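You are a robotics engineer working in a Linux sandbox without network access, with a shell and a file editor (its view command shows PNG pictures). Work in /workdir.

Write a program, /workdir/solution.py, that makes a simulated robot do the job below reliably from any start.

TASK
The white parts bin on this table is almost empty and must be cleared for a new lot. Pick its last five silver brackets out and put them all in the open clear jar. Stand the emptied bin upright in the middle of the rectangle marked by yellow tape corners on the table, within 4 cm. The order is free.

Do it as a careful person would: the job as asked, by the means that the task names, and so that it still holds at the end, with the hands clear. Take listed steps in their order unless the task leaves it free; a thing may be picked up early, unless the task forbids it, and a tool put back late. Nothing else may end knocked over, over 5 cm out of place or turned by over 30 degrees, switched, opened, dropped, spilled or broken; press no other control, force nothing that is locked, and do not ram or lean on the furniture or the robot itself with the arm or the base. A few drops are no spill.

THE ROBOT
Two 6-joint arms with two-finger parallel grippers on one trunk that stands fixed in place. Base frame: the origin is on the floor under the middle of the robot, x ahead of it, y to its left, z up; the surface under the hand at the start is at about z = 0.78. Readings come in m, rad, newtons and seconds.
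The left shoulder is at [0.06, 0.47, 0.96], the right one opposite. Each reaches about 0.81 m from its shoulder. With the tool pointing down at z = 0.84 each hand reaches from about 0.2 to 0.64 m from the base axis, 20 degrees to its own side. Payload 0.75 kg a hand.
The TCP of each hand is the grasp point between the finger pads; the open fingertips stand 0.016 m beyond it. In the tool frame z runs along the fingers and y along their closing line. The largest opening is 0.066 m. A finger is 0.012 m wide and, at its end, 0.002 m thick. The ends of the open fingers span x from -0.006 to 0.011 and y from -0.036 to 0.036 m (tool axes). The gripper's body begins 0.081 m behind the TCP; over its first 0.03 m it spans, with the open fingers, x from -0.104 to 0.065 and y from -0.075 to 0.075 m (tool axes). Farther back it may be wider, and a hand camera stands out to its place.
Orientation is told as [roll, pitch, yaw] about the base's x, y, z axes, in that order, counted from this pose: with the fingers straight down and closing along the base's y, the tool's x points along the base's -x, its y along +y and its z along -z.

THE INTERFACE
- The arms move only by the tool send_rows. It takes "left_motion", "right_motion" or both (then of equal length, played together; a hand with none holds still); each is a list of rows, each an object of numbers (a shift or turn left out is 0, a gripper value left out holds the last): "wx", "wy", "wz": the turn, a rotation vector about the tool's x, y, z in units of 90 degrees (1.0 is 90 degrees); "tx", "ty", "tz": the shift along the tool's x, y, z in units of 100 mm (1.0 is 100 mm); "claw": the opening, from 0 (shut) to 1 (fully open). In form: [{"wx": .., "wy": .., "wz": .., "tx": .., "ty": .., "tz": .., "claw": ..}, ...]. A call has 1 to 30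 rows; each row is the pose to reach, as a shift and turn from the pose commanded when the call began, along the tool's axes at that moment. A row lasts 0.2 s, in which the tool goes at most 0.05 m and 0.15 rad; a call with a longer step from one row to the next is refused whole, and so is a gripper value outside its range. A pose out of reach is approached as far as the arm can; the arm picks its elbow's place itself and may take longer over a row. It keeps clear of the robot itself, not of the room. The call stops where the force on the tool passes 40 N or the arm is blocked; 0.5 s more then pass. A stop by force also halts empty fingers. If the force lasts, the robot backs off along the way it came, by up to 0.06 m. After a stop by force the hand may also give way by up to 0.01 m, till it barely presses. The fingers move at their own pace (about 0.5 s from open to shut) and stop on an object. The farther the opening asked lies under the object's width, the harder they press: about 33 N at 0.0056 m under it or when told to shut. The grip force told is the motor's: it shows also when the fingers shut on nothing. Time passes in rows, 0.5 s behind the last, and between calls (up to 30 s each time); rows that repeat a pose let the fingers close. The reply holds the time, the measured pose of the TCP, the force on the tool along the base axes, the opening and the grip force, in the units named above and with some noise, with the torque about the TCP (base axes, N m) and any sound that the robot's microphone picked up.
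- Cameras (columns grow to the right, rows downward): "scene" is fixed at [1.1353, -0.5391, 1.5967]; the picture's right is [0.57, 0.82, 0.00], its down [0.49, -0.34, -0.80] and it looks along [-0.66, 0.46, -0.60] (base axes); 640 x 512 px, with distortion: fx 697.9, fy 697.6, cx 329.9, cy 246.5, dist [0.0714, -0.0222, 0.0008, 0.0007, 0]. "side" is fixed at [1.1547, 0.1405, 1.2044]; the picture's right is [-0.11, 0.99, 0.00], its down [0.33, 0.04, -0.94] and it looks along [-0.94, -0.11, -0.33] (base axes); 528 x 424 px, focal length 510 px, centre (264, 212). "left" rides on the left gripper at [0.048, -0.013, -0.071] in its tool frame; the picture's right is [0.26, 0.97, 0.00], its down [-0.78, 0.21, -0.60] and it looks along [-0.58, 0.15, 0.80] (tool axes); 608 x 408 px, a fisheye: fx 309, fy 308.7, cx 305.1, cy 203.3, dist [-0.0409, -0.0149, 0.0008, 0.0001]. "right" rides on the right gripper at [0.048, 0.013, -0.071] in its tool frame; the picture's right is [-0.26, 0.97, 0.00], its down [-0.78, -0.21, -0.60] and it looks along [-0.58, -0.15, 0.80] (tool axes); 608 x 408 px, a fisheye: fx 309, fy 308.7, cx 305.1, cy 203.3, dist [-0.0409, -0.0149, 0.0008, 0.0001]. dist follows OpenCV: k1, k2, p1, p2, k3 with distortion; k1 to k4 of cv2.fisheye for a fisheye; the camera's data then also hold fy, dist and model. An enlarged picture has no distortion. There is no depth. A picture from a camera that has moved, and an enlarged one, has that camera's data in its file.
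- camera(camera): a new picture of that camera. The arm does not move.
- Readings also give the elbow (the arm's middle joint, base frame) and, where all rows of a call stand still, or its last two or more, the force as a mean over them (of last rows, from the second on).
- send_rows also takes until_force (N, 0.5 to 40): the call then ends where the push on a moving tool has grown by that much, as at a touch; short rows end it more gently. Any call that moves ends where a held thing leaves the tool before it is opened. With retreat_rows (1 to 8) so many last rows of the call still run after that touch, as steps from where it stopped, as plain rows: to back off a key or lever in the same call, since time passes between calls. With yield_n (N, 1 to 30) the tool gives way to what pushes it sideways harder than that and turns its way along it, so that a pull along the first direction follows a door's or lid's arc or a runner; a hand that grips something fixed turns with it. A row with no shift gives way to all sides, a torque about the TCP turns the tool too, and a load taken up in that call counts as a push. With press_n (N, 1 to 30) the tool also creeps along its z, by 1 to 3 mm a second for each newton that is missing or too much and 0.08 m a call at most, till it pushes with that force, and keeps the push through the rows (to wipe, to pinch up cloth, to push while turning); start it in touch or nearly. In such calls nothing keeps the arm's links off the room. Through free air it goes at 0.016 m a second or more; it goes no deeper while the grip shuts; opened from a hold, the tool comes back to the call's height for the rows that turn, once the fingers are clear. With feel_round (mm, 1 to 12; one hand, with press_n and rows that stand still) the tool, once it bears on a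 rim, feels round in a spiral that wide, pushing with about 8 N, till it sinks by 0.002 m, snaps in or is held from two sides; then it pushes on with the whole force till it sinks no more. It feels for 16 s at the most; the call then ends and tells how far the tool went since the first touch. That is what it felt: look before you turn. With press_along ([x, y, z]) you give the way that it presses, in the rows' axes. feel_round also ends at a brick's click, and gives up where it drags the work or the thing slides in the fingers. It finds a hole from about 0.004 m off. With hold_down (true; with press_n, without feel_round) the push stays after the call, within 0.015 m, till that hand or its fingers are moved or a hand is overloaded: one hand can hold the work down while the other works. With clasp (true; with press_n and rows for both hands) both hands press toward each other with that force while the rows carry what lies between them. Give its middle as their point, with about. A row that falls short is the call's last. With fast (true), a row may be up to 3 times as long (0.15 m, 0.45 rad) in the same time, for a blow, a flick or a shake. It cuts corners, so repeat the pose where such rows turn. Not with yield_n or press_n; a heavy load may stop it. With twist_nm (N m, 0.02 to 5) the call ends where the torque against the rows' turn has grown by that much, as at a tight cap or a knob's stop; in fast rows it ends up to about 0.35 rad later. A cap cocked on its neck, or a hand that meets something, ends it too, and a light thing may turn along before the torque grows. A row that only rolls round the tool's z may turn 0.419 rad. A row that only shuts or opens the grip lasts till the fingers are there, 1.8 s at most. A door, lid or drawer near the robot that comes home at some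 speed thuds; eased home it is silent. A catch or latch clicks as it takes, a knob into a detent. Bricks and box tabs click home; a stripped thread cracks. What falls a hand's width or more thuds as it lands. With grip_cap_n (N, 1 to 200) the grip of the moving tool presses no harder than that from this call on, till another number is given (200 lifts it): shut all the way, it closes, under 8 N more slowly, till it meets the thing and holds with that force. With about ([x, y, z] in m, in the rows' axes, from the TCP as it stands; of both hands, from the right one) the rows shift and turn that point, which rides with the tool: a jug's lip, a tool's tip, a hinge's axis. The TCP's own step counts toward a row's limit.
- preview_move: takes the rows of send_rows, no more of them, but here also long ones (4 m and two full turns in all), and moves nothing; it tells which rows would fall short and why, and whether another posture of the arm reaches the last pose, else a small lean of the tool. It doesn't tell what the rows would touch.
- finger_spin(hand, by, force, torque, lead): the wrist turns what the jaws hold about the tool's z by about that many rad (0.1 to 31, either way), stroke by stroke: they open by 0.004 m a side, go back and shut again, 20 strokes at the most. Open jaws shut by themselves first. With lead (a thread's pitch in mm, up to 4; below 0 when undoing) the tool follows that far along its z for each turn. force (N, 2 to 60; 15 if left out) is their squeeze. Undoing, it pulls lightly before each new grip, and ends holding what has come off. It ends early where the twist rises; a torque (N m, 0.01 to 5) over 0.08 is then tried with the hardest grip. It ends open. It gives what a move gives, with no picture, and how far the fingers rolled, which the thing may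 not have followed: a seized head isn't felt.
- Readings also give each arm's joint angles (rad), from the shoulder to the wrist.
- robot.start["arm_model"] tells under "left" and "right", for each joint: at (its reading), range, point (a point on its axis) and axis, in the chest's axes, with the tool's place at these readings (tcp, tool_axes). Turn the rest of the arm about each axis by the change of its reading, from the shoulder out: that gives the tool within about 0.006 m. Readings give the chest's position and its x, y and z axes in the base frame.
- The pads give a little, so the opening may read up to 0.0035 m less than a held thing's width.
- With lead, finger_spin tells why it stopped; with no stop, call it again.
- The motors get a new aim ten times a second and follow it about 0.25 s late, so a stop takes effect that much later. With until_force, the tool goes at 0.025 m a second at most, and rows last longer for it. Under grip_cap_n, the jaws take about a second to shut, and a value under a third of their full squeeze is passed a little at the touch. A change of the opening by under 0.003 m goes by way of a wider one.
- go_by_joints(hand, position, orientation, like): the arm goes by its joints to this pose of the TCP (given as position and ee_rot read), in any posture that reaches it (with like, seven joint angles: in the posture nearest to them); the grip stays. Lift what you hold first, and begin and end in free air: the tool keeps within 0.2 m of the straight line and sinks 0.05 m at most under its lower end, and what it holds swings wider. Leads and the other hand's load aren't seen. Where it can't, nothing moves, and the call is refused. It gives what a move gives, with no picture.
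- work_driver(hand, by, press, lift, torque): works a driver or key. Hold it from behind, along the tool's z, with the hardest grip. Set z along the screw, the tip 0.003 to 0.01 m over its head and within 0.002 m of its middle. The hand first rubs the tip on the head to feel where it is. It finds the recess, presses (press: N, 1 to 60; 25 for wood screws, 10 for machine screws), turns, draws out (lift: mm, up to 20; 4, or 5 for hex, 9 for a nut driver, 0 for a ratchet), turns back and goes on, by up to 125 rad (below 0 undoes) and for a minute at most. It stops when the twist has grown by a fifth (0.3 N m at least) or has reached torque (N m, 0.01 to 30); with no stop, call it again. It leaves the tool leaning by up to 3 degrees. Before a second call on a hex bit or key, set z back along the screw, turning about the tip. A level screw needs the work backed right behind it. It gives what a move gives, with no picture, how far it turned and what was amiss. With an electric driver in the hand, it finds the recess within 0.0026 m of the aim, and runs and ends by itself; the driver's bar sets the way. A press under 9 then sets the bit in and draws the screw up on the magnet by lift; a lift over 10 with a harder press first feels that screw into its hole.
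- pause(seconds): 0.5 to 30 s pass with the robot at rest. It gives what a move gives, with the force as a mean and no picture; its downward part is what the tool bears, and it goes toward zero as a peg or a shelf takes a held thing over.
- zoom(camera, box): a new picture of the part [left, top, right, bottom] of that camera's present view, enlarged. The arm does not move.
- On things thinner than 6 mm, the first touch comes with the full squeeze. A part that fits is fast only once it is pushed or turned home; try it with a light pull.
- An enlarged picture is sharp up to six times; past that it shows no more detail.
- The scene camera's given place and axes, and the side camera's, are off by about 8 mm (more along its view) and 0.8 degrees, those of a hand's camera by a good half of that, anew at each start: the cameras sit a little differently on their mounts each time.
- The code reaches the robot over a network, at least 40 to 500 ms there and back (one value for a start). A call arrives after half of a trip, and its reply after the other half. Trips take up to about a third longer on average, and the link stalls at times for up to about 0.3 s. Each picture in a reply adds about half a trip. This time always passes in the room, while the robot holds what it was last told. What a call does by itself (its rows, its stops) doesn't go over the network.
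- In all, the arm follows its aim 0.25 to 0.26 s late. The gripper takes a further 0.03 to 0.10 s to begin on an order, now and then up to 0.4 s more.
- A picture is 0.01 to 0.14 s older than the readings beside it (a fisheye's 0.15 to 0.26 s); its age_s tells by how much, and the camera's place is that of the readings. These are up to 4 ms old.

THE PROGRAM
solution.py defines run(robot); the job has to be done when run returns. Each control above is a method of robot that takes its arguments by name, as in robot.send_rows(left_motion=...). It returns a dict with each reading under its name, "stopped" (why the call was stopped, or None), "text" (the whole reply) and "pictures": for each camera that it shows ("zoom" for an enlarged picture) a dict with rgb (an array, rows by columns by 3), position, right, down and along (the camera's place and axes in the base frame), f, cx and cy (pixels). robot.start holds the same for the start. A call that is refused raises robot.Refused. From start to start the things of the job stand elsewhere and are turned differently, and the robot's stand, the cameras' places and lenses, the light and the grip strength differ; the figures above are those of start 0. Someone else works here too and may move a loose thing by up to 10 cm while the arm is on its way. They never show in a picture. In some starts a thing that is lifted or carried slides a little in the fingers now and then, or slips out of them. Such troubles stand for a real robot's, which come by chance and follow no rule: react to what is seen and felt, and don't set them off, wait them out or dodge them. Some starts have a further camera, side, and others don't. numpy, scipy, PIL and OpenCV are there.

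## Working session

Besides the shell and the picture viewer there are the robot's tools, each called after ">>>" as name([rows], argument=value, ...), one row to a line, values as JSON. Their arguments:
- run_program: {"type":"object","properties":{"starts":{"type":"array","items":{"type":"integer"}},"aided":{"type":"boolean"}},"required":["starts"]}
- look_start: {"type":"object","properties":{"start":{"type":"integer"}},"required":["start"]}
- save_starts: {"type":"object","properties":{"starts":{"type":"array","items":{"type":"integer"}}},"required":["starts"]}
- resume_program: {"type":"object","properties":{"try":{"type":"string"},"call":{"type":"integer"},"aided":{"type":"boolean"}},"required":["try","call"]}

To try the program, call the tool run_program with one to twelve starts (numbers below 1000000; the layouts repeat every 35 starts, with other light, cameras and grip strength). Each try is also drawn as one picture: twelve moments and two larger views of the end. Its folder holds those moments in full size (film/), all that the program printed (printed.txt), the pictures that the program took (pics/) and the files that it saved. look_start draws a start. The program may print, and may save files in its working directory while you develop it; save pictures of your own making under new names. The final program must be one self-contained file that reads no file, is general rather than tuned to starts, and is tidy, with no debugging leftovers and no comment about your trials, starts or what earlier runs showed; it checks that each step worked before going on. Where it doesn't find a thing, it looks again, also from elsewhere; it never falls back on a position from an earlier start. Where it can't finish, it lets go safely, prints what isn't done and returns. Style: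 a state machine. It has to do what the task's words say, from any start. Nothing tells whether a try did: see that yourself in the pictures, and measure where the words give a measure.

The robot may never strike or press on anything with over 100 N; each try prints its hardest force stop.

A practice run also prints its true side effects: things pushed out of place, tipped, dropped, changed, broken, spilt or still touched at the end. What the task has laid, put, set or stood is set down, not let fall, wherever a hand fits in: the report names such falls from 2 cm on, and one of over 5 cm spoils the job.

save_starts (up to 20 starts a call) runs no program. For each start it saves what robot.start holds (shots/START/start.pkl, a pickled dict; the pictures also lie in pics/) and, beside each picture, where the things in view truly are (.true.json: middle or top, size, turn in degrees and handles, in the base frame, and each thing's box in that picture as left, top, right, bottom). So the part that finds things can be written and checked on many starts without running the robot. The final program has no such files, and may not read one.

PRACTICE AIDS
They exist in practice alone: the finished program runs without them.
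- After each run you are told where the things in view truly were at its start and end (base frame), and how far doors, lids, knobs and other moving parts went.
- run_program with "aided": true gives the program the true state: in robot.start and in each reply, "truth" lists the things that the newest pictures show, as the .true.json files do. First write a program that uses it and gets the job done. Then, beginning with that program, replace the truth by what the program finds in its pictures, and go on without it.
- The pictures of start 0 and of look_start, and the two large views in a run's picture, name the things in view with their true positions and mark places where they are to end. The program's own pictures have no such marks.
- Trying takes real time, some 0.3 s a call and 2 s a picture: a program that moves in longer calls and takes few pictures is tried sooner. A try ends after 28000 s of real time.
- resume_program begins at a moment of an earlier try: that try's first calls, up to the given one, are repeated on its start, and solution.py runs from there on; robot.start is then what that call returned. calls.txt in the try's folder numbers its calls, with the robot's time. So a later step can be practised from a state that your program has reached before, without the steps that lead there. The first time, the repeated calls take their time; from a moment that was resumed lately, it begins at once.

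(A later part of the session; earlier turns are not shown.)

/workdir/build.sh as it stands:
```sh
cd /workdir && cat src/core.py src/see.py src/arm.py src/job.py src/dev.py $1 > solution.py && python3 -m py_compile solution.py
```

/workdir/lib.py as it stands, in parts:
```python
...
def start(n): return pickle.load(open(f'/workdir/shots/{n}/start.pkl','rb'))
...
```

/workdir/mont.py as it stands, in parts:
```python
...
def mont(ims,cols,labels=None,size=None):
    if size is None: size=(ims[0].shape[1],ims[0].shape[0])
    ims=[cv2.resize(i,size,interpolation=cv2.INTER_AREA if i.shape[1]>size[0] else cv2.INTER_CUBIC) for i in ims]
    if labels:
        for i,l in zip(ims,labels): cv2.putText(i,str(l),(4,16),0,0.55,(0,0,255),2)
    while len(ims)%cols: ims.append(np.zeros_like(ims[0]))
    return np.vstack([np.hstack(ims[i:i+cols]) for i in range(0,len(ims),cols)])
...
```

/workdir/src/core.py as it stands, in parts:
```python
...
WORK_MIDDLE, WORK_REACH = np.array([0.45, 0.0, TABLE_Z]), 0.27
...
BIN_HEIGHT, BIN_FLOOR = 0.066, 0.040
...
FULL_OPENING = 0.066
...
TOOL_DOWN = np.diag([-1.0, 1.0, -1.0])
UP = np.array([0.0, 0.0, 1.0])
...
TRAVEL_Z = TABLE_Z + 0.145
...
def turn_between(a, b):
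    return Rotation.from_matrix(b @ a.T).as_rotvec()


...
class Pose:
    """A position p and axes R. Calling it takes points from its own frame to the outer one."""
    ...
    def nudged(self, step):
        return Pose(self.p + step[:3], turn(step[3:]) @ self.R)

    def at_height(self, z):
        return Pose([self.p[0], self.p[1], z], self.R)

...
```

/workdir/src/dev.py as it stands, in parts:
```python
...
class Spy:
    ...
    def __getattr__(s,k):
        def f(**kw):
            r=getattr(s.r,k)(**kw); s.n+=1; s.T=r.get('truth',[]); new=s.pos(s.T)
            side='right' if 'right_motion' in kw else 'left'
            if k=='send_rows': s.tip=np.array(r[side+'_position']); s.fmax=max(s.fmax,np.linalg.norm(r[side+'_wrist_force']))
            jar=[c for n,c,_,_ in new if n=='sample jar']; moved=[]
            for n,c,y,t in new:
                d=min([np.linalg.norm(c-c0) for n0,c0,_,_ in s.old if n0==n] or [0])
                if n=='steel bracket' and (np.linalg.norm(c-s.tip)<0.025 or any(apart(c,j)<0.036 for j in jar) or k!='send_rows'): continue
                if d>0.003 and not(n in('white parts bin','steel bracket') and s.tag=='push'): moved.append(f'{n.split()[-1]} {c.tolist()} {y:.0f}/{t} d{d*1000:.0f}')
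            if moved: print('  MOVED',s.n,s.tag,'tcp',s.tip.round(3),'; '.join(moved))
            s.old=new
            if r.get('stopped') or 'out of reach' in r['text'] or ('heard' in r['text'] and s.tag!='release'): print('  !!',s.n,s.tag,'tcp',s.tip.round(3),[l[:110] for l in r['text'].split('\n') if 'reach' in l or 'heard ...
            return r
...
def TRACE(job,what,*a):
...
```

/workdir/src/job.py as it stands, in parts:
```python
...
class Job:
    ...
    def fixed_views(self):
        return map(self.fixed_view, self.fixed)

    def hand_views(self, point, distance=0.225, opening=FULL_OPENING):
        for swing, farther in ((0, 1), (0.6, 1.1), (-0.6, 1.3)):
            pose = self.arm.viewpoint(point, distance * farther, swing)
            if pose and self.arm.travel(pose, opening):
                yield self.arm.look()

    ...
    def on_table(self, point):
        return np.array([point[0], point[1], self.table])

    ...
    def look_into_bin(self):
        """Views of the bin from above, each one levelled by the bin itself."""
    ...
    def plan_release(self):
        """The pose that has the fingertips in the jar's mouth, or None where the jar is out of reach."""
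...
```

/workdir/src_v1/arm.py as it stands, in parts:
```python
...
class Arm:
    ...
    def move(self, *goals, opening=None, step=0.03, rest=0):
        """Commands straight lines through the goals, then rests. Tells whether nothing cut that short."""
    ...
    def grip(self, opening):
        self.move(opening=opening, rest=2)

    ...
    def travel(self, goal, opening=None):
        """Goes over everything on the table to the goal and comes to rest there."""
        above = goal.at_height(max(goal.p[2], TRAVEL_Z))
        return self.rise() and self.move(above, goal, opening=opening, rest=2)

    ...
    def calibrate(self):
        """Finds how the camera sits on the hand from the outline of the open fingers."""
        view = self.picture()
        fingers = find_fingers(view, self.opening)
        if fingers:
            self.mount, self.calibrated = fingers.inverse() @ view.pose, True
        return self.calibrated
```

View /workdir/v/m.png

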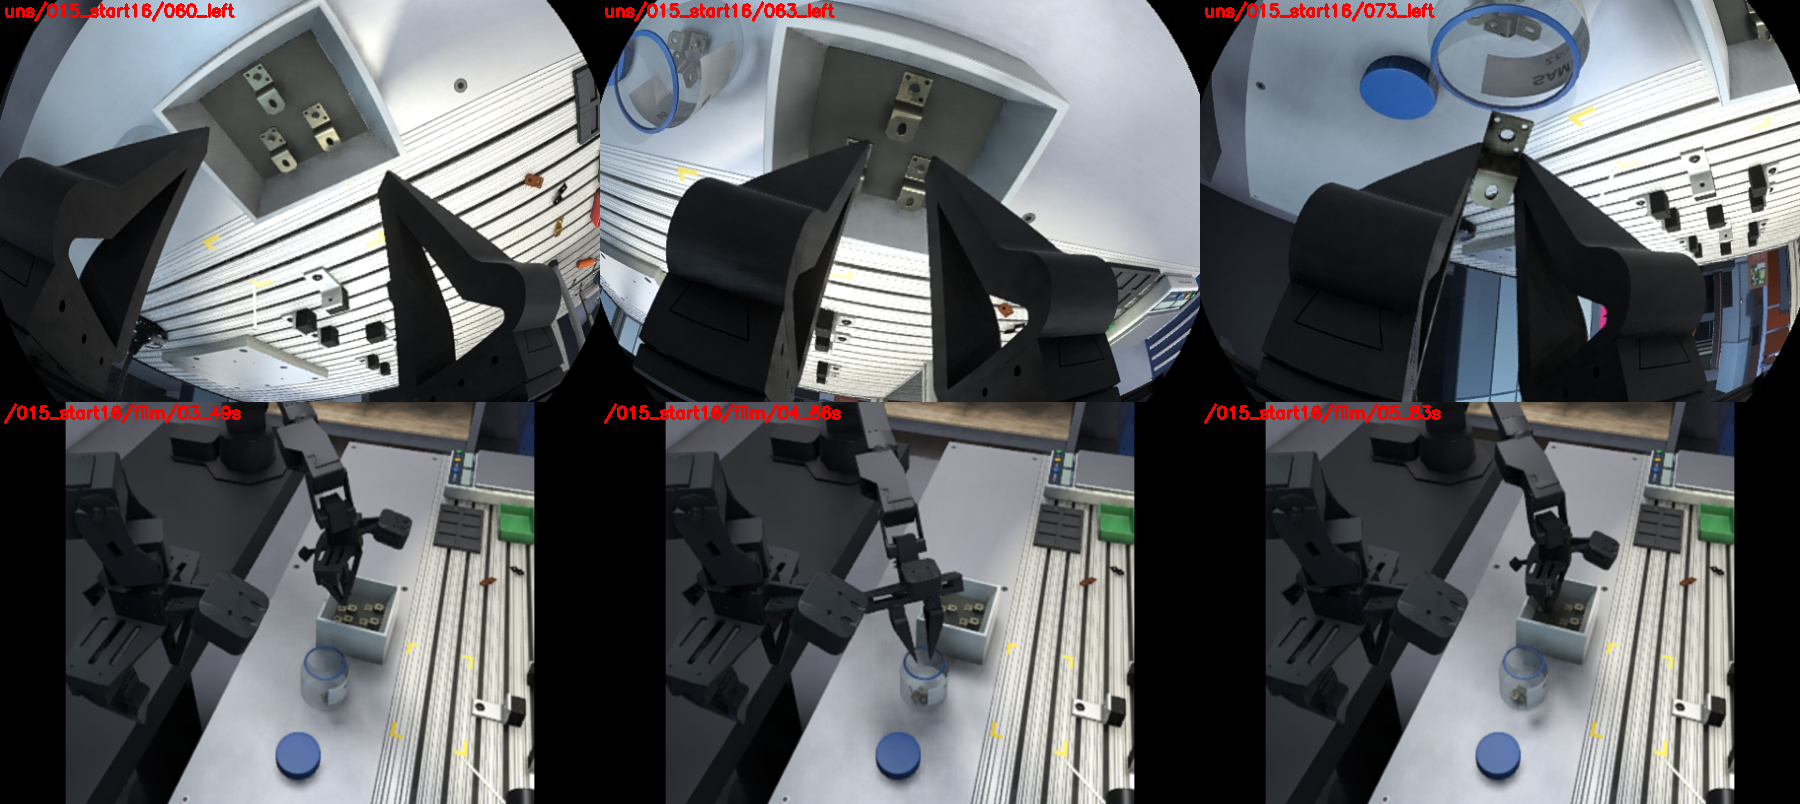

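```bash
cd /workdir && cat > hook_data.py <<'EOF'
def HOOK(job):
    S=job.robot; rng=np.random.default_rng(int(abs(S.start['left_position'][0])*1e4)); job.drops=0
    def carry():
        arm=job.arm; pose=job.plan_release()+0.032*UP; a=arm.command; k=job.drops; job.drops+=1
        ch=np.r_[pose.p-a.p,turn_between(a.R,pose.R)]
        u=rng.uniform(0.35,0.8) if k else 0.0
        extra=np.zeros(3)
        if k==3: extra=np.array([rng.uniform(0.08,0.12),0,0])
        if k==4: extra=np.array([rng.uniform(-0.08,-0.05),0,0])
        arm.move(a.nudged(ch*u).at_height(TRAVEL_Z)+extra); arm.grip(0.03); arm.move(rest=3)
        return job.choose_bracket if job.drops<6 else job.search_table
    def search_table():
        S.tag='quiet'
        S.pause(seconds=0.5)
        for v in job.fixed_views(): TRACE(job,'fixed',v,WORK_MIDDLE)
        for side in (0,1):
            if side:
                job.arm,job.idle=job.idle,job.arm
                job.idle.travel(Pose([0.3,0.33,1.04],TOOL_DOWN)); job.arm.travel(Pose([0.33,-0.22,TRAVEL_Z+0.02],TOOL_DOWN),FULL_OPENING); job.arm.calibrate()
            for v in job.look_into_bin(): TRACE(job,'bin',v,job.bin(BIN_FLOOR*UP)); break
            for dx,dy in ((0,0.06),(-0.07,0.03),(0.1,0.04)) if not side else ((0,0.06),(0.08,-0.03),(-0.07,-0.05)):
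                spot=job.on_table(job.jar.p+[dx,dy,0])
                for v in itertools.islice(job.hand_views(spot),1): TRACE(job,'sweep',v,spot)
        return job.finish
    carry.__name__='carry'; search_table.__name__='search_table'
    job.carry=carry; job.search_table=search_table
EOF
sed -i "s/if moved: print/if moved and s.tag not in('quiet','carry'): print/; s/and s.tag!='release'): print/and s.tag not in('release','carry')): print/" src/dev.py; sh build.sh hook_data.py
```

```text
(no output)
```

>>> run_program(starts=[18,19,20,21,22,23], aided=true)

```text
start 18: the program ran to its end; ended at 255 s after 170 calls; force stops 0; side effects: near bracket on the floor; near bracket was dropped, not set down; picture: runs/016_start18/film.png
truly, at the start (base frame, m): steel bracket middle [0.398, 0.05, 0.824], turned 0.0 degrees; sample jar middle [0.399, -0.085, 0.821], turned -123.0 degrees; steel bracket middle [0.398, 0.077, 0.824], turned 0.0 degrees; steel bracket middle [0.398, 0.023, 0.824], turned 0.0 degrees; steel bracket middle [0.442, 0.068, 0.824], turned 0.0 degrees; steel bracket middle [0.442, 0.032, 0.824], turned 0.0 degrees; white parts bin middle [0.42, 0.05, 0.813], turned -90.0 degrees; yellow tape marks top [0.578, -0.03, 0.78], turned -90.0 degrees; jar lid middle [0.4, -0.2, 0.787], turned -90.0 degrees
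truly, at the end (base frame, m): steel bracket middle [0.31, -0.044, 0.784], turned -139.0 degrees; sample jar middle [0.4, -0.088, 0.821], turned -124.0 degrees; steel bracket middle [0.57, -0.04, 0.784], turned 81.0 degrees; steel bracket middle [0.381, -0.037, 0.787], turned 144.0 degrees; steel bracket middle [0.483, -0.07, 0.785], turned -164.0 degrees; white parts bin middle [0.411, 0.05, 0.813], turned -94.0 degrees; yellow tape marks top [0.578, -0.03, 0.78], turned -90.0 degrees; jar lid middle [0.4, -0.2, 0.787], turned -90.0 degrees; cable tie middle [0.687, -0.178, 0.782], turned 140.0 degrees; pocket tray middle [0.582, 0.43, 0.784], turned -90.0 degrees; sample button middle [0.553, 0.605, 0.821], slid to -0.0 (shut 0.0, open 0.002)
truly, parts that move: lamp head turns from -30 (shut) to 45 (open) degrees: 45 at the start, 45 to 45 on the way, 45 at the end; lamp button slides from 0 (shut) to 2 (open) mm: -0 at the start, -0 to -0 on the way, -0 at the end; sample button slides from 0 (shut) to 2 (open) mm: -0 at the start, -0 to -0 on the way, -0 at the end
  MOVED 20 pick tcp [0.405 0.051 0.836] bracket [0.399, 0.074, 0.824] 0/0 d3; bracket [0.443, 0.028, 0.824] 1/0 d4; bin [0.421, 0.047, 0.813] -90/0 d3
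  MOVED 34 pick tcp [0.406 0.077 0.835] bracket [0.399, 0.016, 0.825] 1/24 d5; bracket [0.445, 0.025, 0.824] 2/0 d4; bin [0.422, 0.044, 0.813] -89/0 d4
  MOVED 48 pick tcp [0.447 0.068 0.84 ] bracket [0.437, 0.037, 0.825] -175/24 d12; bracket [0.445, 0.021, 0.824] -6/0 d4
  MOVED 49 pick tcp [0.446 0.069 0.838] bracket [0.438, 0.031, 0.825] 178/24 d6; bracket [0.445, 0.046, 0.824] -3/0 d9; bracket [0.445, 0.015, 0.824] -11/0 d6
  !! 87 carry tcp [ 0.491 -0.02   0.935] ['left hand out of reach, approached as far as the arm can: row 5 (row 5: joint 3 at its end (1 is at the should']
  MOVED 98 pick tcp [0.446 0.022 0.929] bracket [0.42, 0.018, 0.917] -3/176 d90
  MOVED 111 choose_bracket tcp [0.38  0.021 0.93 ] bracket [0.381, 0.02, 0.826] -95/0 d13; bracket [0.39, 0.024, 0.824] -1/0 d12; bin [0.415, 0.047, 0.813] -92/0 d7
  MOVED 123 choose_bracket tcp [0.38  0.029 0.93 ] bracket [0.378, 0.021, 0.825] -83/24 d4; bracket [0.39, 0.031, 0.825] -22/2 d8
  MOVED 133 choose_bracket tcp [0.39  0.043 0.932] bracket [0.392, 0.036, 0.824] -20/0 d5
  MOVED 143 pick tcp [0.398 0.035 0.839] bracket [0.38, 0.024, 0.825] -100/8 d4
  MOVED 144 pick tcp [0.393 0.044 0.931] bracket [0.374, 0.035, 0.918] -101/11 d94; bin [0.411, 0.05, 0.813] -94/0 d4
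visits {'prepare': 1, 'survey': 1, 'choose_bracket': 11, 'approach': 11, 'pick': 11, 'carry': 6, 'search_table': 1, 'finish': 1}
Not done: 0 of 5 brackets are known to be in the jar.
Not done: the bin is not known to stand between the tape marks.

start 19: the program ran to its end; ended at 161 s after 118 calls; force stops 0; side effects: none; picture: runs/016_start19/film.png
truly, at the start (base frame, m): steel bracket middle [0.398, 0.05, 0.824], turned 0.0 degrees; sample jar middle [0.398, -0.095, 0.821], turned 180.0 degrees; steel bracket middle [0.398, 0.077, 0.824], turned 0.0 degrees; steel bracket middle [0.398, 0.023, 0.824], turned 0.0 degrees; steel bracket middle [0.442, 0.068, 0.824], turned 0.0 degrees; steel bracket middle [0.442, 0.032, 0.824], turned 0.0 degrees; white parts bin middle [0.42, 0.05, 0.813], turned -90.0 degrees; yellow tape marks top [0.578, -0.03, 0.78], turned -90.0 degrees; jar lid middle [0.4, -0.2, 0.787], turned -90.0 degrees; rusty bracket middle [0.65, 0.265, 0.784], turned -127.0 degrees
truly, at the end (base frame, m): steel bracket middle [0.418, 0.046, 0.827], turned -75.0 degrees; sample jar middle [0.398, -0.096, 0.821], turned 180.0 degrees; steel bracket middle [0.463, -0.1, 0.787], turned 135.0 degrees; steel bracket middle [0.468, -0.072, 0.784], turned -125.0 degrees; steel bracket middle [0.382, -0.055, 0.798], turned 33.0 degrees; steel bracket middle [0.484, -0.065, 0.785], turned -32.0 degrees; white parts bin middle [0.42, 0.048, 0.813], turned -90.0 degrees; yellow tape marks top [0.578, -0.03, 0.78], turned -90.0 degrees; jar lid middle [0.4, -0.2, 0.787], turned -90.0 degrees; pocket tray middle [0.582, 0.43, 0.784], turned -90.0 degrees; cable tie middle [0.687, -0.178, 0.782], turned 140.0 degrees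; lamp button middle [0.596, -0.476, 0.802], slid to -0.0 (shut 0.0, open 0.002); rusty bracket middle [0.65, 0.265, 0.784], turned -127.0 degrees
truly, parts that move: lamp button slides from 0 (shut) to 2 (open) mm: -0 at the start, -0 to -0 on the way, -0 at the end; lamp head turns from -30 (shut) to 45 (open) degrees: 45 at the start, 45 to 45 on the way, 45 at the end
  !! 65 carry tcp [ 0.478 -0.054  0.937] ['left hand out of reach, approached as far as the arm can: row 7 (row 7: the arm is stretched; short by 0.008 m']
visits {'prepare': 1, 'survey': 1, 'choose_bracket': 6, 'approach': 6, 'pick': 6, 'carry': 6, 'search_table': 1, 'finish': 1}
Not done: 0 of 5 brackets are known to be in the jar.
Not done: the bin is not known to stand between the tape marks.

start 20: the program ran to its end; ended at 145 s after 114 calls; force stops 0; side effects: none; picture: runs/016_start20/film.png
truly, at the start (base frame, m): steel bracket middle [0.398, 0.05, 0.824], turned 0.0 degrees; sample jar middle [0.395, -0.108, 0.821], turned 76.0 degrees; steel bracket middle [0.398, 0.077, 0.824], turned 0.0 degrees; steel bracket middle [0.398, 0.023, 0.824], turned 0.0 degrees; steel bracket middle [0.442, 0.068, 0.824], turned 0.0 degrees; steel bracket middle [0.442, 0.032, 0.824], turned 0.0 degrees; white parts bin middle [0.42, 0.05, 0.813], turned -90.0 degrees; yellow tape marks top [0.578, -0.03, 0.78], turned -90.0 degrees; jar lid middle [0.4, -0.2, 0.787], turned -90.0 degrees
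truly, at the end (base frame, m): steel bracket middle [0.424, -0.07, 0.787], turned 145.0 degrees; sample jar middle [0.395, -0.108, 0.821], turned 76.0 degrees; steel bracket middle [0.403, -0.057, 0.787], turned -3.0 degrees; steel bracket middle [0.488, -0.078, 0.784], turned -180.0 degrees; steel bracket middle [0.344, -0.073, 0.785], turned -88.0 degrees; steel bracket middle [0.433, -0.044, 0.784], turned 28.0 degrees; white parts bin middle [0.42, 0.048, 0.813], turned -90.0 degrees; yellow tape marks top [0.578, -0.03, 0.78], turned -90.0 degrees; jar lid middle [0.4, -0.2, 0.787], turned -90.0 degrees; pocket tray middle [0.582, 0.43, 0.784], turned -90.0 degrees; cable tie middle [0.687, -0.178, 0.782], turned 140.0 degrees; rusty bracket middle [0.65, 0.265, 0.784], turned -127.0 degrees
truly, parts that move: lamp head turns from -30 (shut) to 45 (open) degrees: 45 at the start, 45 to 45 on the way, 45 at the end; lamp button slides from 0 (shut) to 2 (open) mm: -0 at the start, -0 to -0 on the way, -0 at the end
  !! 60 carry tcp [ 0.471 -0.059  0.942] ['left hand out of reach, approached as far as the arm can: row 7 (row 7: the arm is stretched; short by 0.021 m']
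visits {'prepare': 1, 'survey': 1, 'choose_bracket': 6, 'approach': 6, 'pick': 6, 'carry': 6, 'search_table': 1, 'finish': 1}
Not done: 0 of 5 brackets are known to be in the jar.
Not done: the bin is not known to stand between the tape marks.

start 21: the program ran to its end; ended at 145 s after 113 calls; force stops 0; side effects: none; picture: runs/016_start21/film.png
truly, at the start (base frame, m): steel bracket middle [0.398, 0.05, 0.824], turned 0.0 degrees; sample jar middle [0.4, -0.08, 0.821], turned 2.0 degrees; steel bracket middle [0.398, 0.077, 0.824], turned 0.0 degrees; steel bracket middle [0.398, 0.023, 0.824], turned 0.0 degrees; steel bracket middle [0.442, 0.068, 0.824], turned 0.0 degrees; steel bracket middle [0.442, 0.032, 0.824], turned 0.0 degrees; white parts bin middle [0.42, 0.05, 0.813], turned -90.0 degrees; yellow tape marks top [0.578, -0.03, 0.78], turned -90.0 degrees; jar lid middle [0.4, -0.2, 0.787], turned -90.0 degrees; rusty bracket middle [0.65, 0.265, 0.784], turned -127.0 degrees; pocket tray middle [0.582, 0.43, 0.784], turned -90.0 degrees; black bracket middle [0.705, 0.315, 0.784], turned -65.0 degrees
truly, at the end (base frame, m): steel bracket middle [0.342, -0.03, 0.785], turned -33.0 degrees; sample jar middle [0.397, -0.089, 0.821], turned 3.0 degrees; steel bracket middle [0.477, -0.027, 0.784], turned 29.0 degrees; steel bracket middle [0.525, 0.071, 0.784], turned 168.0 degrees; steel bracket middle [0.533, -0.084, 0.784], turned 130.0 degrees; steel bracket middle [0.441, 0.033, 0.824], turned 0.0 degrees; white parts bin middle [0.419, 0.051, 0.813], turned -90.0 degrees; yellow tape marks top [0.578, -0.03, 0.78], turned -90.0 degrees; jar lid middle [0.4, -0.2, 0.787], turned -90.0 degrees; pocket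 tray middle [0.582, 0.43, 0.784], turned -90.0 degrees; cable tie middle [0.687, -0.178, 0.782], turned 140.0 degrees; rusty bracket middle [0.65, 0.265, 0.784], turned -127.0 degrees
truly, parts that move: lamp head turns from -30 (shut) to 45 (open) degrees: 45 at the start, 45 to 45 on the way, 45 at the end; lamp button slides from 0 (shut) to 2 (open) mm: -0 at the start, -0 to -0 on the way, -0 at the end
  MOVED 86 pick tcp [0.393 0.03  0.923] bracket [0.414, 0.043, 0.905] 29/12 d80
visits {'prepare': 1, 'survey': 1, 'choose_bracket': 6, 'approach': 6, 'pick': 6, 'carry': 6, 'search_table': 1, 'finish': 1}
Not done: 0 of 5 brackets are known to be in the jar.
Not done: the bin is not known to stand between the tape marks.

start 22: the program ran to its end; ended at 154 s after 112 calls; force stops 0; side effects: none; picture: runs/016_start22/film.png
truly, at the start (base frame, m): steel bracket middle [0.398, 0.1, 0.824], turned 0.0 degrees; sample jar middle [0.401, -0.034, 0.821], turned 32.0 degrees; steel bracket middle [0.398, 0.127, 0.824], turned 0.0 degrees; steel bracket middle [0.398, 0.073, 0.824], turned 0.0 degrees; steel bracket middle [0.442, 0.118, 0.824], turned 0.0 degrees; steel bracket middle [0.442, 0.082, 0.824], turned 0.0 degrees; white parts bin middle [0.42, 0.1, 0.813], turned -90.0 degrees; yellow tape marks top [0.578, 0.02, 0.78], turned -90.0 degrees; jar lid middle [0.4, -0.15, 0.787], turned -90.0 degrees; rusty bracket middle [0.65, 0.315, 0.784], turned -127.0 degrees; pocket tray middle [0.582, 0.48, 0.784], turned -90.0 degrees
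truly, at the end (base frame, m): steel bracket middle [0.452, -0.022, 0.787], turned 124.0 degrees; sample jar middle [0.4, -0.036, 0.821], turned 31.0 degrees; steel bracket middle [0.489, -0.042, 0.784], turned 116.0 degrees; steel bracket middle [0.41, -0.039, 0.789], turned 13.0 degrees; steel bracket middle [0.413, 0.017, 0.787], turned -11.0 degrees; steel bracket middle [0.341, -0.002, 0.785], turned 114.0 degrees; white parts bin middle [0.42, 0.097, 0.813], turned -90.0 degrees; yellow tape marks top [0.578, 0.02, 0.78], turned -90.0 degrees; jar lid middle [0.4, -0.15, 0.787], turned -90.0 degrees; pocket tray middle [0.582, 0.48, 0.784], turned -90.0 degrees; cable tie middle [0.687, -0.128, 0.782], turned 140.0 degrees; rusty bracket middle [0.65, 0.315, 0.784], turned -127.0 degrees
truly, parts that move: lamp head turns from -30 (shut) to 45 (open) degrees: 45 at the start, 45 to 45 on the way, 45 at the end; lamp button slides from 0 (shut) to 2 (open) mm: -0 at the start, -0 to -0 on the way, -0 at the end
  !! 60 carry tcp [0.482 0.018 0.945] ['left hand out of reach, approached as far as the arm can: row 6 (row 6: the arm is stretched; short by 0.012 m']
visits {'prepare': 1, 'survey': 1, 'choose_bracket': 6, 'approach': 6, 'pick': 6, 'carry': 6, 'search_table': 1, 'finish': 1}
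Not done: 0 of 5 brackets are known to be in the jar.
Not done: the bin is not known to stand between the tape marks.

start 23: the program ran to its end; ended at 163 s after 116 calls; force stops 0; side effects: none; picture: runs/016_start23/film.png
truly, at the start (base frame, m): steel bracket middle [0.398, 0.05, 0.824], turned 0.0 degrees; sample jar middle [0.397, -0.085, 0.821], turned -28.0 degrees; steel bracket middle [0.398, 0.077, 0.824], turned 0.0 degrees; steel bracket middle [0.398, 0.023, 0.824], turned 0.0 degrees; steel bracket middle [0.442, 0.068, 0.824], turned 0.0 degrees; steel bracket middle [0.442, 0.032, 0.824], turned 0.0 degrees; white parts bin middle [0.42, 0.05, 0.813], turned -90.0 degrees; yellow tape marks top [0.578, -0.03, 0.78], turned -90.0 degrees; jar lid middle [0.4, -0.2, 0.787], turned -90.0 degrees; rusty bracket middle [0.65, 0.265, 0.784], turned -127.0 degrees
truly, at the end (base frame, m): steel bracket middle [0.492, -0.047, 0.785], turned -83.0 degrees; sample jar middle [0.398, -0.086, 0.821], turned -28.0 degrees; steel bracket middle [0.431, -0.016, 0.787], turned 6.0 degrees; steel bracket middle [0.402, -0.038, 0.785], turned 179.0 degrees; steel bracket middle [0.397, -0.024, 0.788], turned 18.0 degrees; steel bracket middle [0.414, -0.023, 0.788], turned -174.0 degrees; white parts bin middle [0.419, 0.052, 0.813], turned -90.0 degrees; yellow tape marks top [0.578, -0.03, 0.78], turned -90.0 degrees; jar lid middle [0.4, -0.2, 0.787], turned -90.0 degrees; pocket tray middle [0.582, 0.43, 0.784], turned -90.0 degrees; cable tie middle [0.687, -0.178, 0.782], turned 140.0 degrees; lamp button middle [0.596, -0.476, 0.802], slid to -0.0 (shut 0.0, open 0.002); rusty bracket middle [0.65, 0.265, 0.784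], turned -127.0 degrees
truly, parts that move: lamp button slides from 0 (shut) to 2 (open) mm: -0 at the start, -0 to -0 on the way, -0 at the end; lamp head turns from -30 (shut) to 45 (open) degrees: 45 at the start, 45 to 45 on the way, 45 at the end
  !! 61 carry tcp [ 0.47  -0.006  0.947] ['left hand out of reach, approached as far as the arm can: row 3 (row 3: the arm is stretched; short by 0.003 m']
visits {'prepare': 1, 'survey': 1, 'choose_bracket': 6, 'approach': 6, 'pick': 6, 'carry': 6, 'search_table': 1, 'finish': 1}
Not done: 0 of 5 brackets are known to be in the jar.
Not done: the bin is not known to stand between the tape marks.
```

```bash
cd /workdir && sed -n 1,45p runs/016_start18/trace.txt | cut -c1-250 | grep -v carry; echo; grep -A8 "^7[0-9] choose" runs/016_start21/trace.txt | cut -c1-250; python3 - <<'EOF'
import glob,mont,cv2
fs=[]
for n in (18,19,20,21,22,23):
    L=sorted(glob.glob(f'runs/016_start{n}/pics/*_left.png')); R=sorted(glob.glob(f'runs/016_start{n}/pics/*_right.png'))
    fs+=[L[-3],R[-3]]
cv2.imwrite('v/m.png',mont.mont([cv2.imread(f) for f in fs],4,[f[9:16]+f[-14:-4] for f in fs],(500,336)))
EOF
```

```text
0 prepare t 0.0 left hand [0.2655 0.1111 1.0766] w 0.066 F 0
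3 survey t 5.5 left hand [0.3287 0.2198 0.9392] w 0.066 F 18
10 choose_bracket t 9.6 left hand [0.3983 0.0765 0.9416] w 0.066 F 24
   skew [-3.2  0.7  0.4] table 0.776 bin [0.4252 0.0502 0.776 ] jar [ 0.4058 -0.0872  0.7765] tape [ 0.584 -0.028  0.776] fixed {'scene': array([ 0.0126, -0.0007, -0.0005]), 'side': array([ 0.0164, -0.0025,  0.0047])} calib True [4.2, 3.3, -3.9]
   brackets [(0.76, [0.4028, 0.0503], 0, 1.0), (0.76, [0.4021, 0.0776], 0, 1.0), (0.73, [0.4462, 0.0692], 0, 1.0), (0.73, [0.4028, 0.023], 0, 1.0), (0.67, [0.4469, 0.0328], 0, 1.0)] [150, 158]
12 approach t 13.9 left hand [0.4085 0.0768 0.9393] w 0.066 F 26
   hover [(0.66, [0.4028, 0.0517], 0, 1.0)] 
14 pick t 19.0 left hand [0.4028 0.0519 0.8654] w 0.0231 F 9
   down miss [0.5, -0.7, 2.0] lead [-2.9, 2.0, -11.9] axes [ 0.1  0.  -1. ]
24 choose_bracket t 32.1 left hand [0.3986 0.0557 0.9105] w 0.0299 F 24
   brackets [(0.76, [0.4024, 0.0745], 0, 1.0), (0.69, [0.4465, 0.0675], 0, 1.0), (0.61, [0.4304, 0.0206], -172, 1.0), (0.51, [0.4479, 0.0297], 0, 1.0), (0.49, [0.401, 0.0199], 0, 1.0)] [143, 153]
26 approach t 34.6 left hand [0.4094 0.0761 0.9215] w 0.0657 F 15
   hover [(0.73, [0.4024, 0.0766], 0, 1.0)] 
28 pick t 39.7 left hand [0.4042 0.0709 0.8647] w 0.0224 F 7
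   down miss [0.9, 0.2, 1.1] lead [-2.7, 2.7, -8.7] axes [ 0.  0. -1.]
38 choose_bracket t 53.6 left hand [ 0.4039 -0.0153  0.9272] w 0.0297 F 25
   brackets [(0.65, [0.4472, 0.0648], 0, 1.0), (0.64, [0.4507, 0.0228], -165, 0.9), (0.51, [0.4437, 0.0494], 172, 1.0), (0.45, [0.4052, 0.0158], 7, 1.0), (0.35, [0.4199, 0.0025], -180, 0.0)] [147, 154]
40 approach t 55.6 left hand [0.4105 0.0722 0.9235] w 0.066 F 27
   hover [(0.72, [0.443, 0.0655], 0, 1.0)] 
42 pick t 60.9 left hand [0.4493 0.0608 0.8684] w 0.0231 F 9
   down miss [-0.8, 0.8, 1.2] lead [-1.0, 0.3, -10.0] axes [ 0.   -0.25 -0.97]
49 choose_bracket t 69.6 left hand [0.4439 0.0654 0.8223] w 0.0203 F 19
   brackets [(0.67, [0.4438, 0.0319], -180, 0.9), (0.6, [0.4501, 0.0137], 0, 1.0), (0.53, [0.4487, 0.0473], 0, 1.0), (0.47, [0.4046, 0.0151], 7, 1.0), (0.37, [0.4214, 0.0025], 0, 0.0)] [147, 154]
52 approach t 73.8 left hand [0.413  0.0714 0.9231] w 0.0661 F 16
   hover [(0.76, [0.4424, 0.0319], -180, 0.9)] 
54 pick t 79.5 left hand [0.444  0.032  0.8689] w 0.0227 F 8
   down miss [-0.3, -1.5, 7.5] lead [-5.9, 7.8, -21.5] axes [ 0.2  -0.12 -0.97]
59 choose_bracket t 85.5 left hand [0.4422 0.0303 0.8277] w 0.023 F 26
   brackets [(0.68, [0.4476, 0.0483], 0, 1.0), (0.64, [0.4434, 0.0315], -180, 0.9), (0.58, [0.4301, 0.0147], -180, 0.9), (0.43, [0.4028, 0.0168], 7, 0.9), (0.37, [0.4196, 0.0028], 0, 0.0)] [146, 154]
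62 approach t 89.9 left hand [0.4117 0.0684 0.9221] w 0.0659 F 27
   hover [(0.6, [0.4469, 0.0476], 0, 1.0)] 
64 pick t 95.6 left hand [0.4486 0.046  0.865 ] w 0.02 F 9
   down miss [0.7, 1.0, 1.1] lead [-0.8, 0.6, -10.9] axes [ 0.2  -0.12 -0.97]
74 choose_bracket t 110.6 left hand [ 0.4238 -0.0357  0.927 ] w 0.03 F 27
   brackets [(0.69, [0.4415, 0.0326], -172, 0.9), (0.63, [0.4499, 0.0137], 0, 1.0), (0.48, [0.4044, 0.0151], 7, 1.0), (0.37, [0.4184, 0.0025], -180, 0.0)] [151, 155]
76 approach t 112.5 left hand [0.4103 0.0696 0.924 ] w 0.066 F 11
   hover [(0.71, [0.4387, 0.0326], 7, 1.0)] 
78 pick t 117.9 left hand [0.4423 0.0327 0.8697] w 0.0199 F 9
   down miss [0.7, -1.7, 1.8] lead [-1.4, 3.2, -7.0] axes [ 0.13 -0.23 -0.96]
89 choose_bracket t 133.2 left hand [ 0.4918 -0.0221  0.9126] w 0.0299 F 17
   brackets [(0.66, [0.4499, 0.0136], 0, 1.0), (0.46, [0.4044, 0.015], 7, 1.0), (0.35, [0.4352, 0.0024], 0, 0.0)] [151, 155]

76 choose_bracket t 97.7 left hand [ 0.3343 -0.039   0.9097] w 0.0297 F 22
   brackets [(0.67, [0.4103, 0.0265], 30, 0.9), (0.54, [0.4355, 0.023], 0, 1.0), (0.35, [0.3725, 0.0265], -75, 0.0)] [148, 152]
78 approach t 99.7 left hand [0.3965 0.0707 0.934 ] w 0.0656 F 15
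   hover [(0.53, [0.4054, 0.0265], 30, 0.9)] 
80 pick t 105.3 left hand [0.4091 0.0231 0.8755] w 0.0226 F 9
   down miss [-0.6, -0.5, -0.1] lead [-2.5, 2.6, -7.9] axes [ 0.19 -0.03 -0.98]
86 carry t 112.0 left hand [0.3979 0.0301 0.9077] w 0.0133 F 10
89 search_table t 116.3 left hand [ 0.4001 -0.0341  0.9283] w 0.0304 F 20
113 finish t 144.9 right hand [ 0.3085 -0.1517  0.9037] w 0.0658 F 25
```

View /workdir/v/m.png

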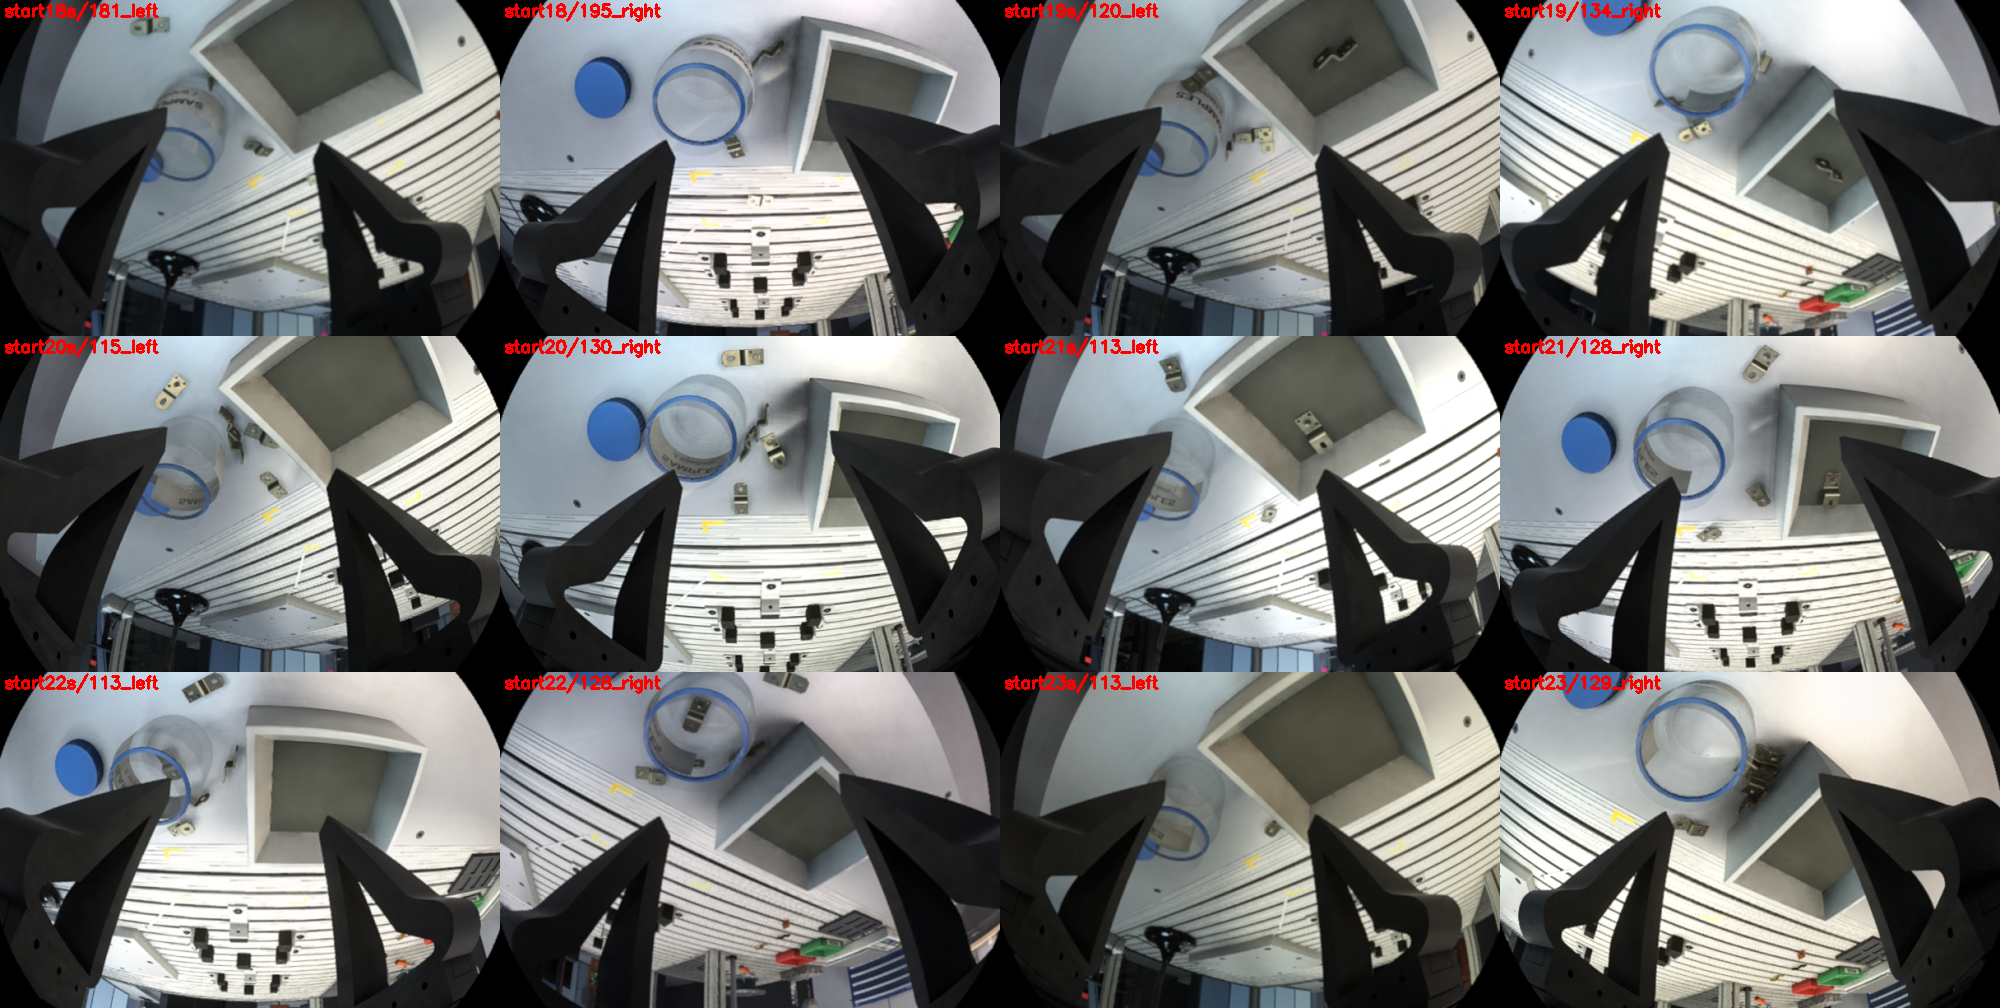

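```bash
cd /workdir && sh build.sh
```

```text
(no output)
```

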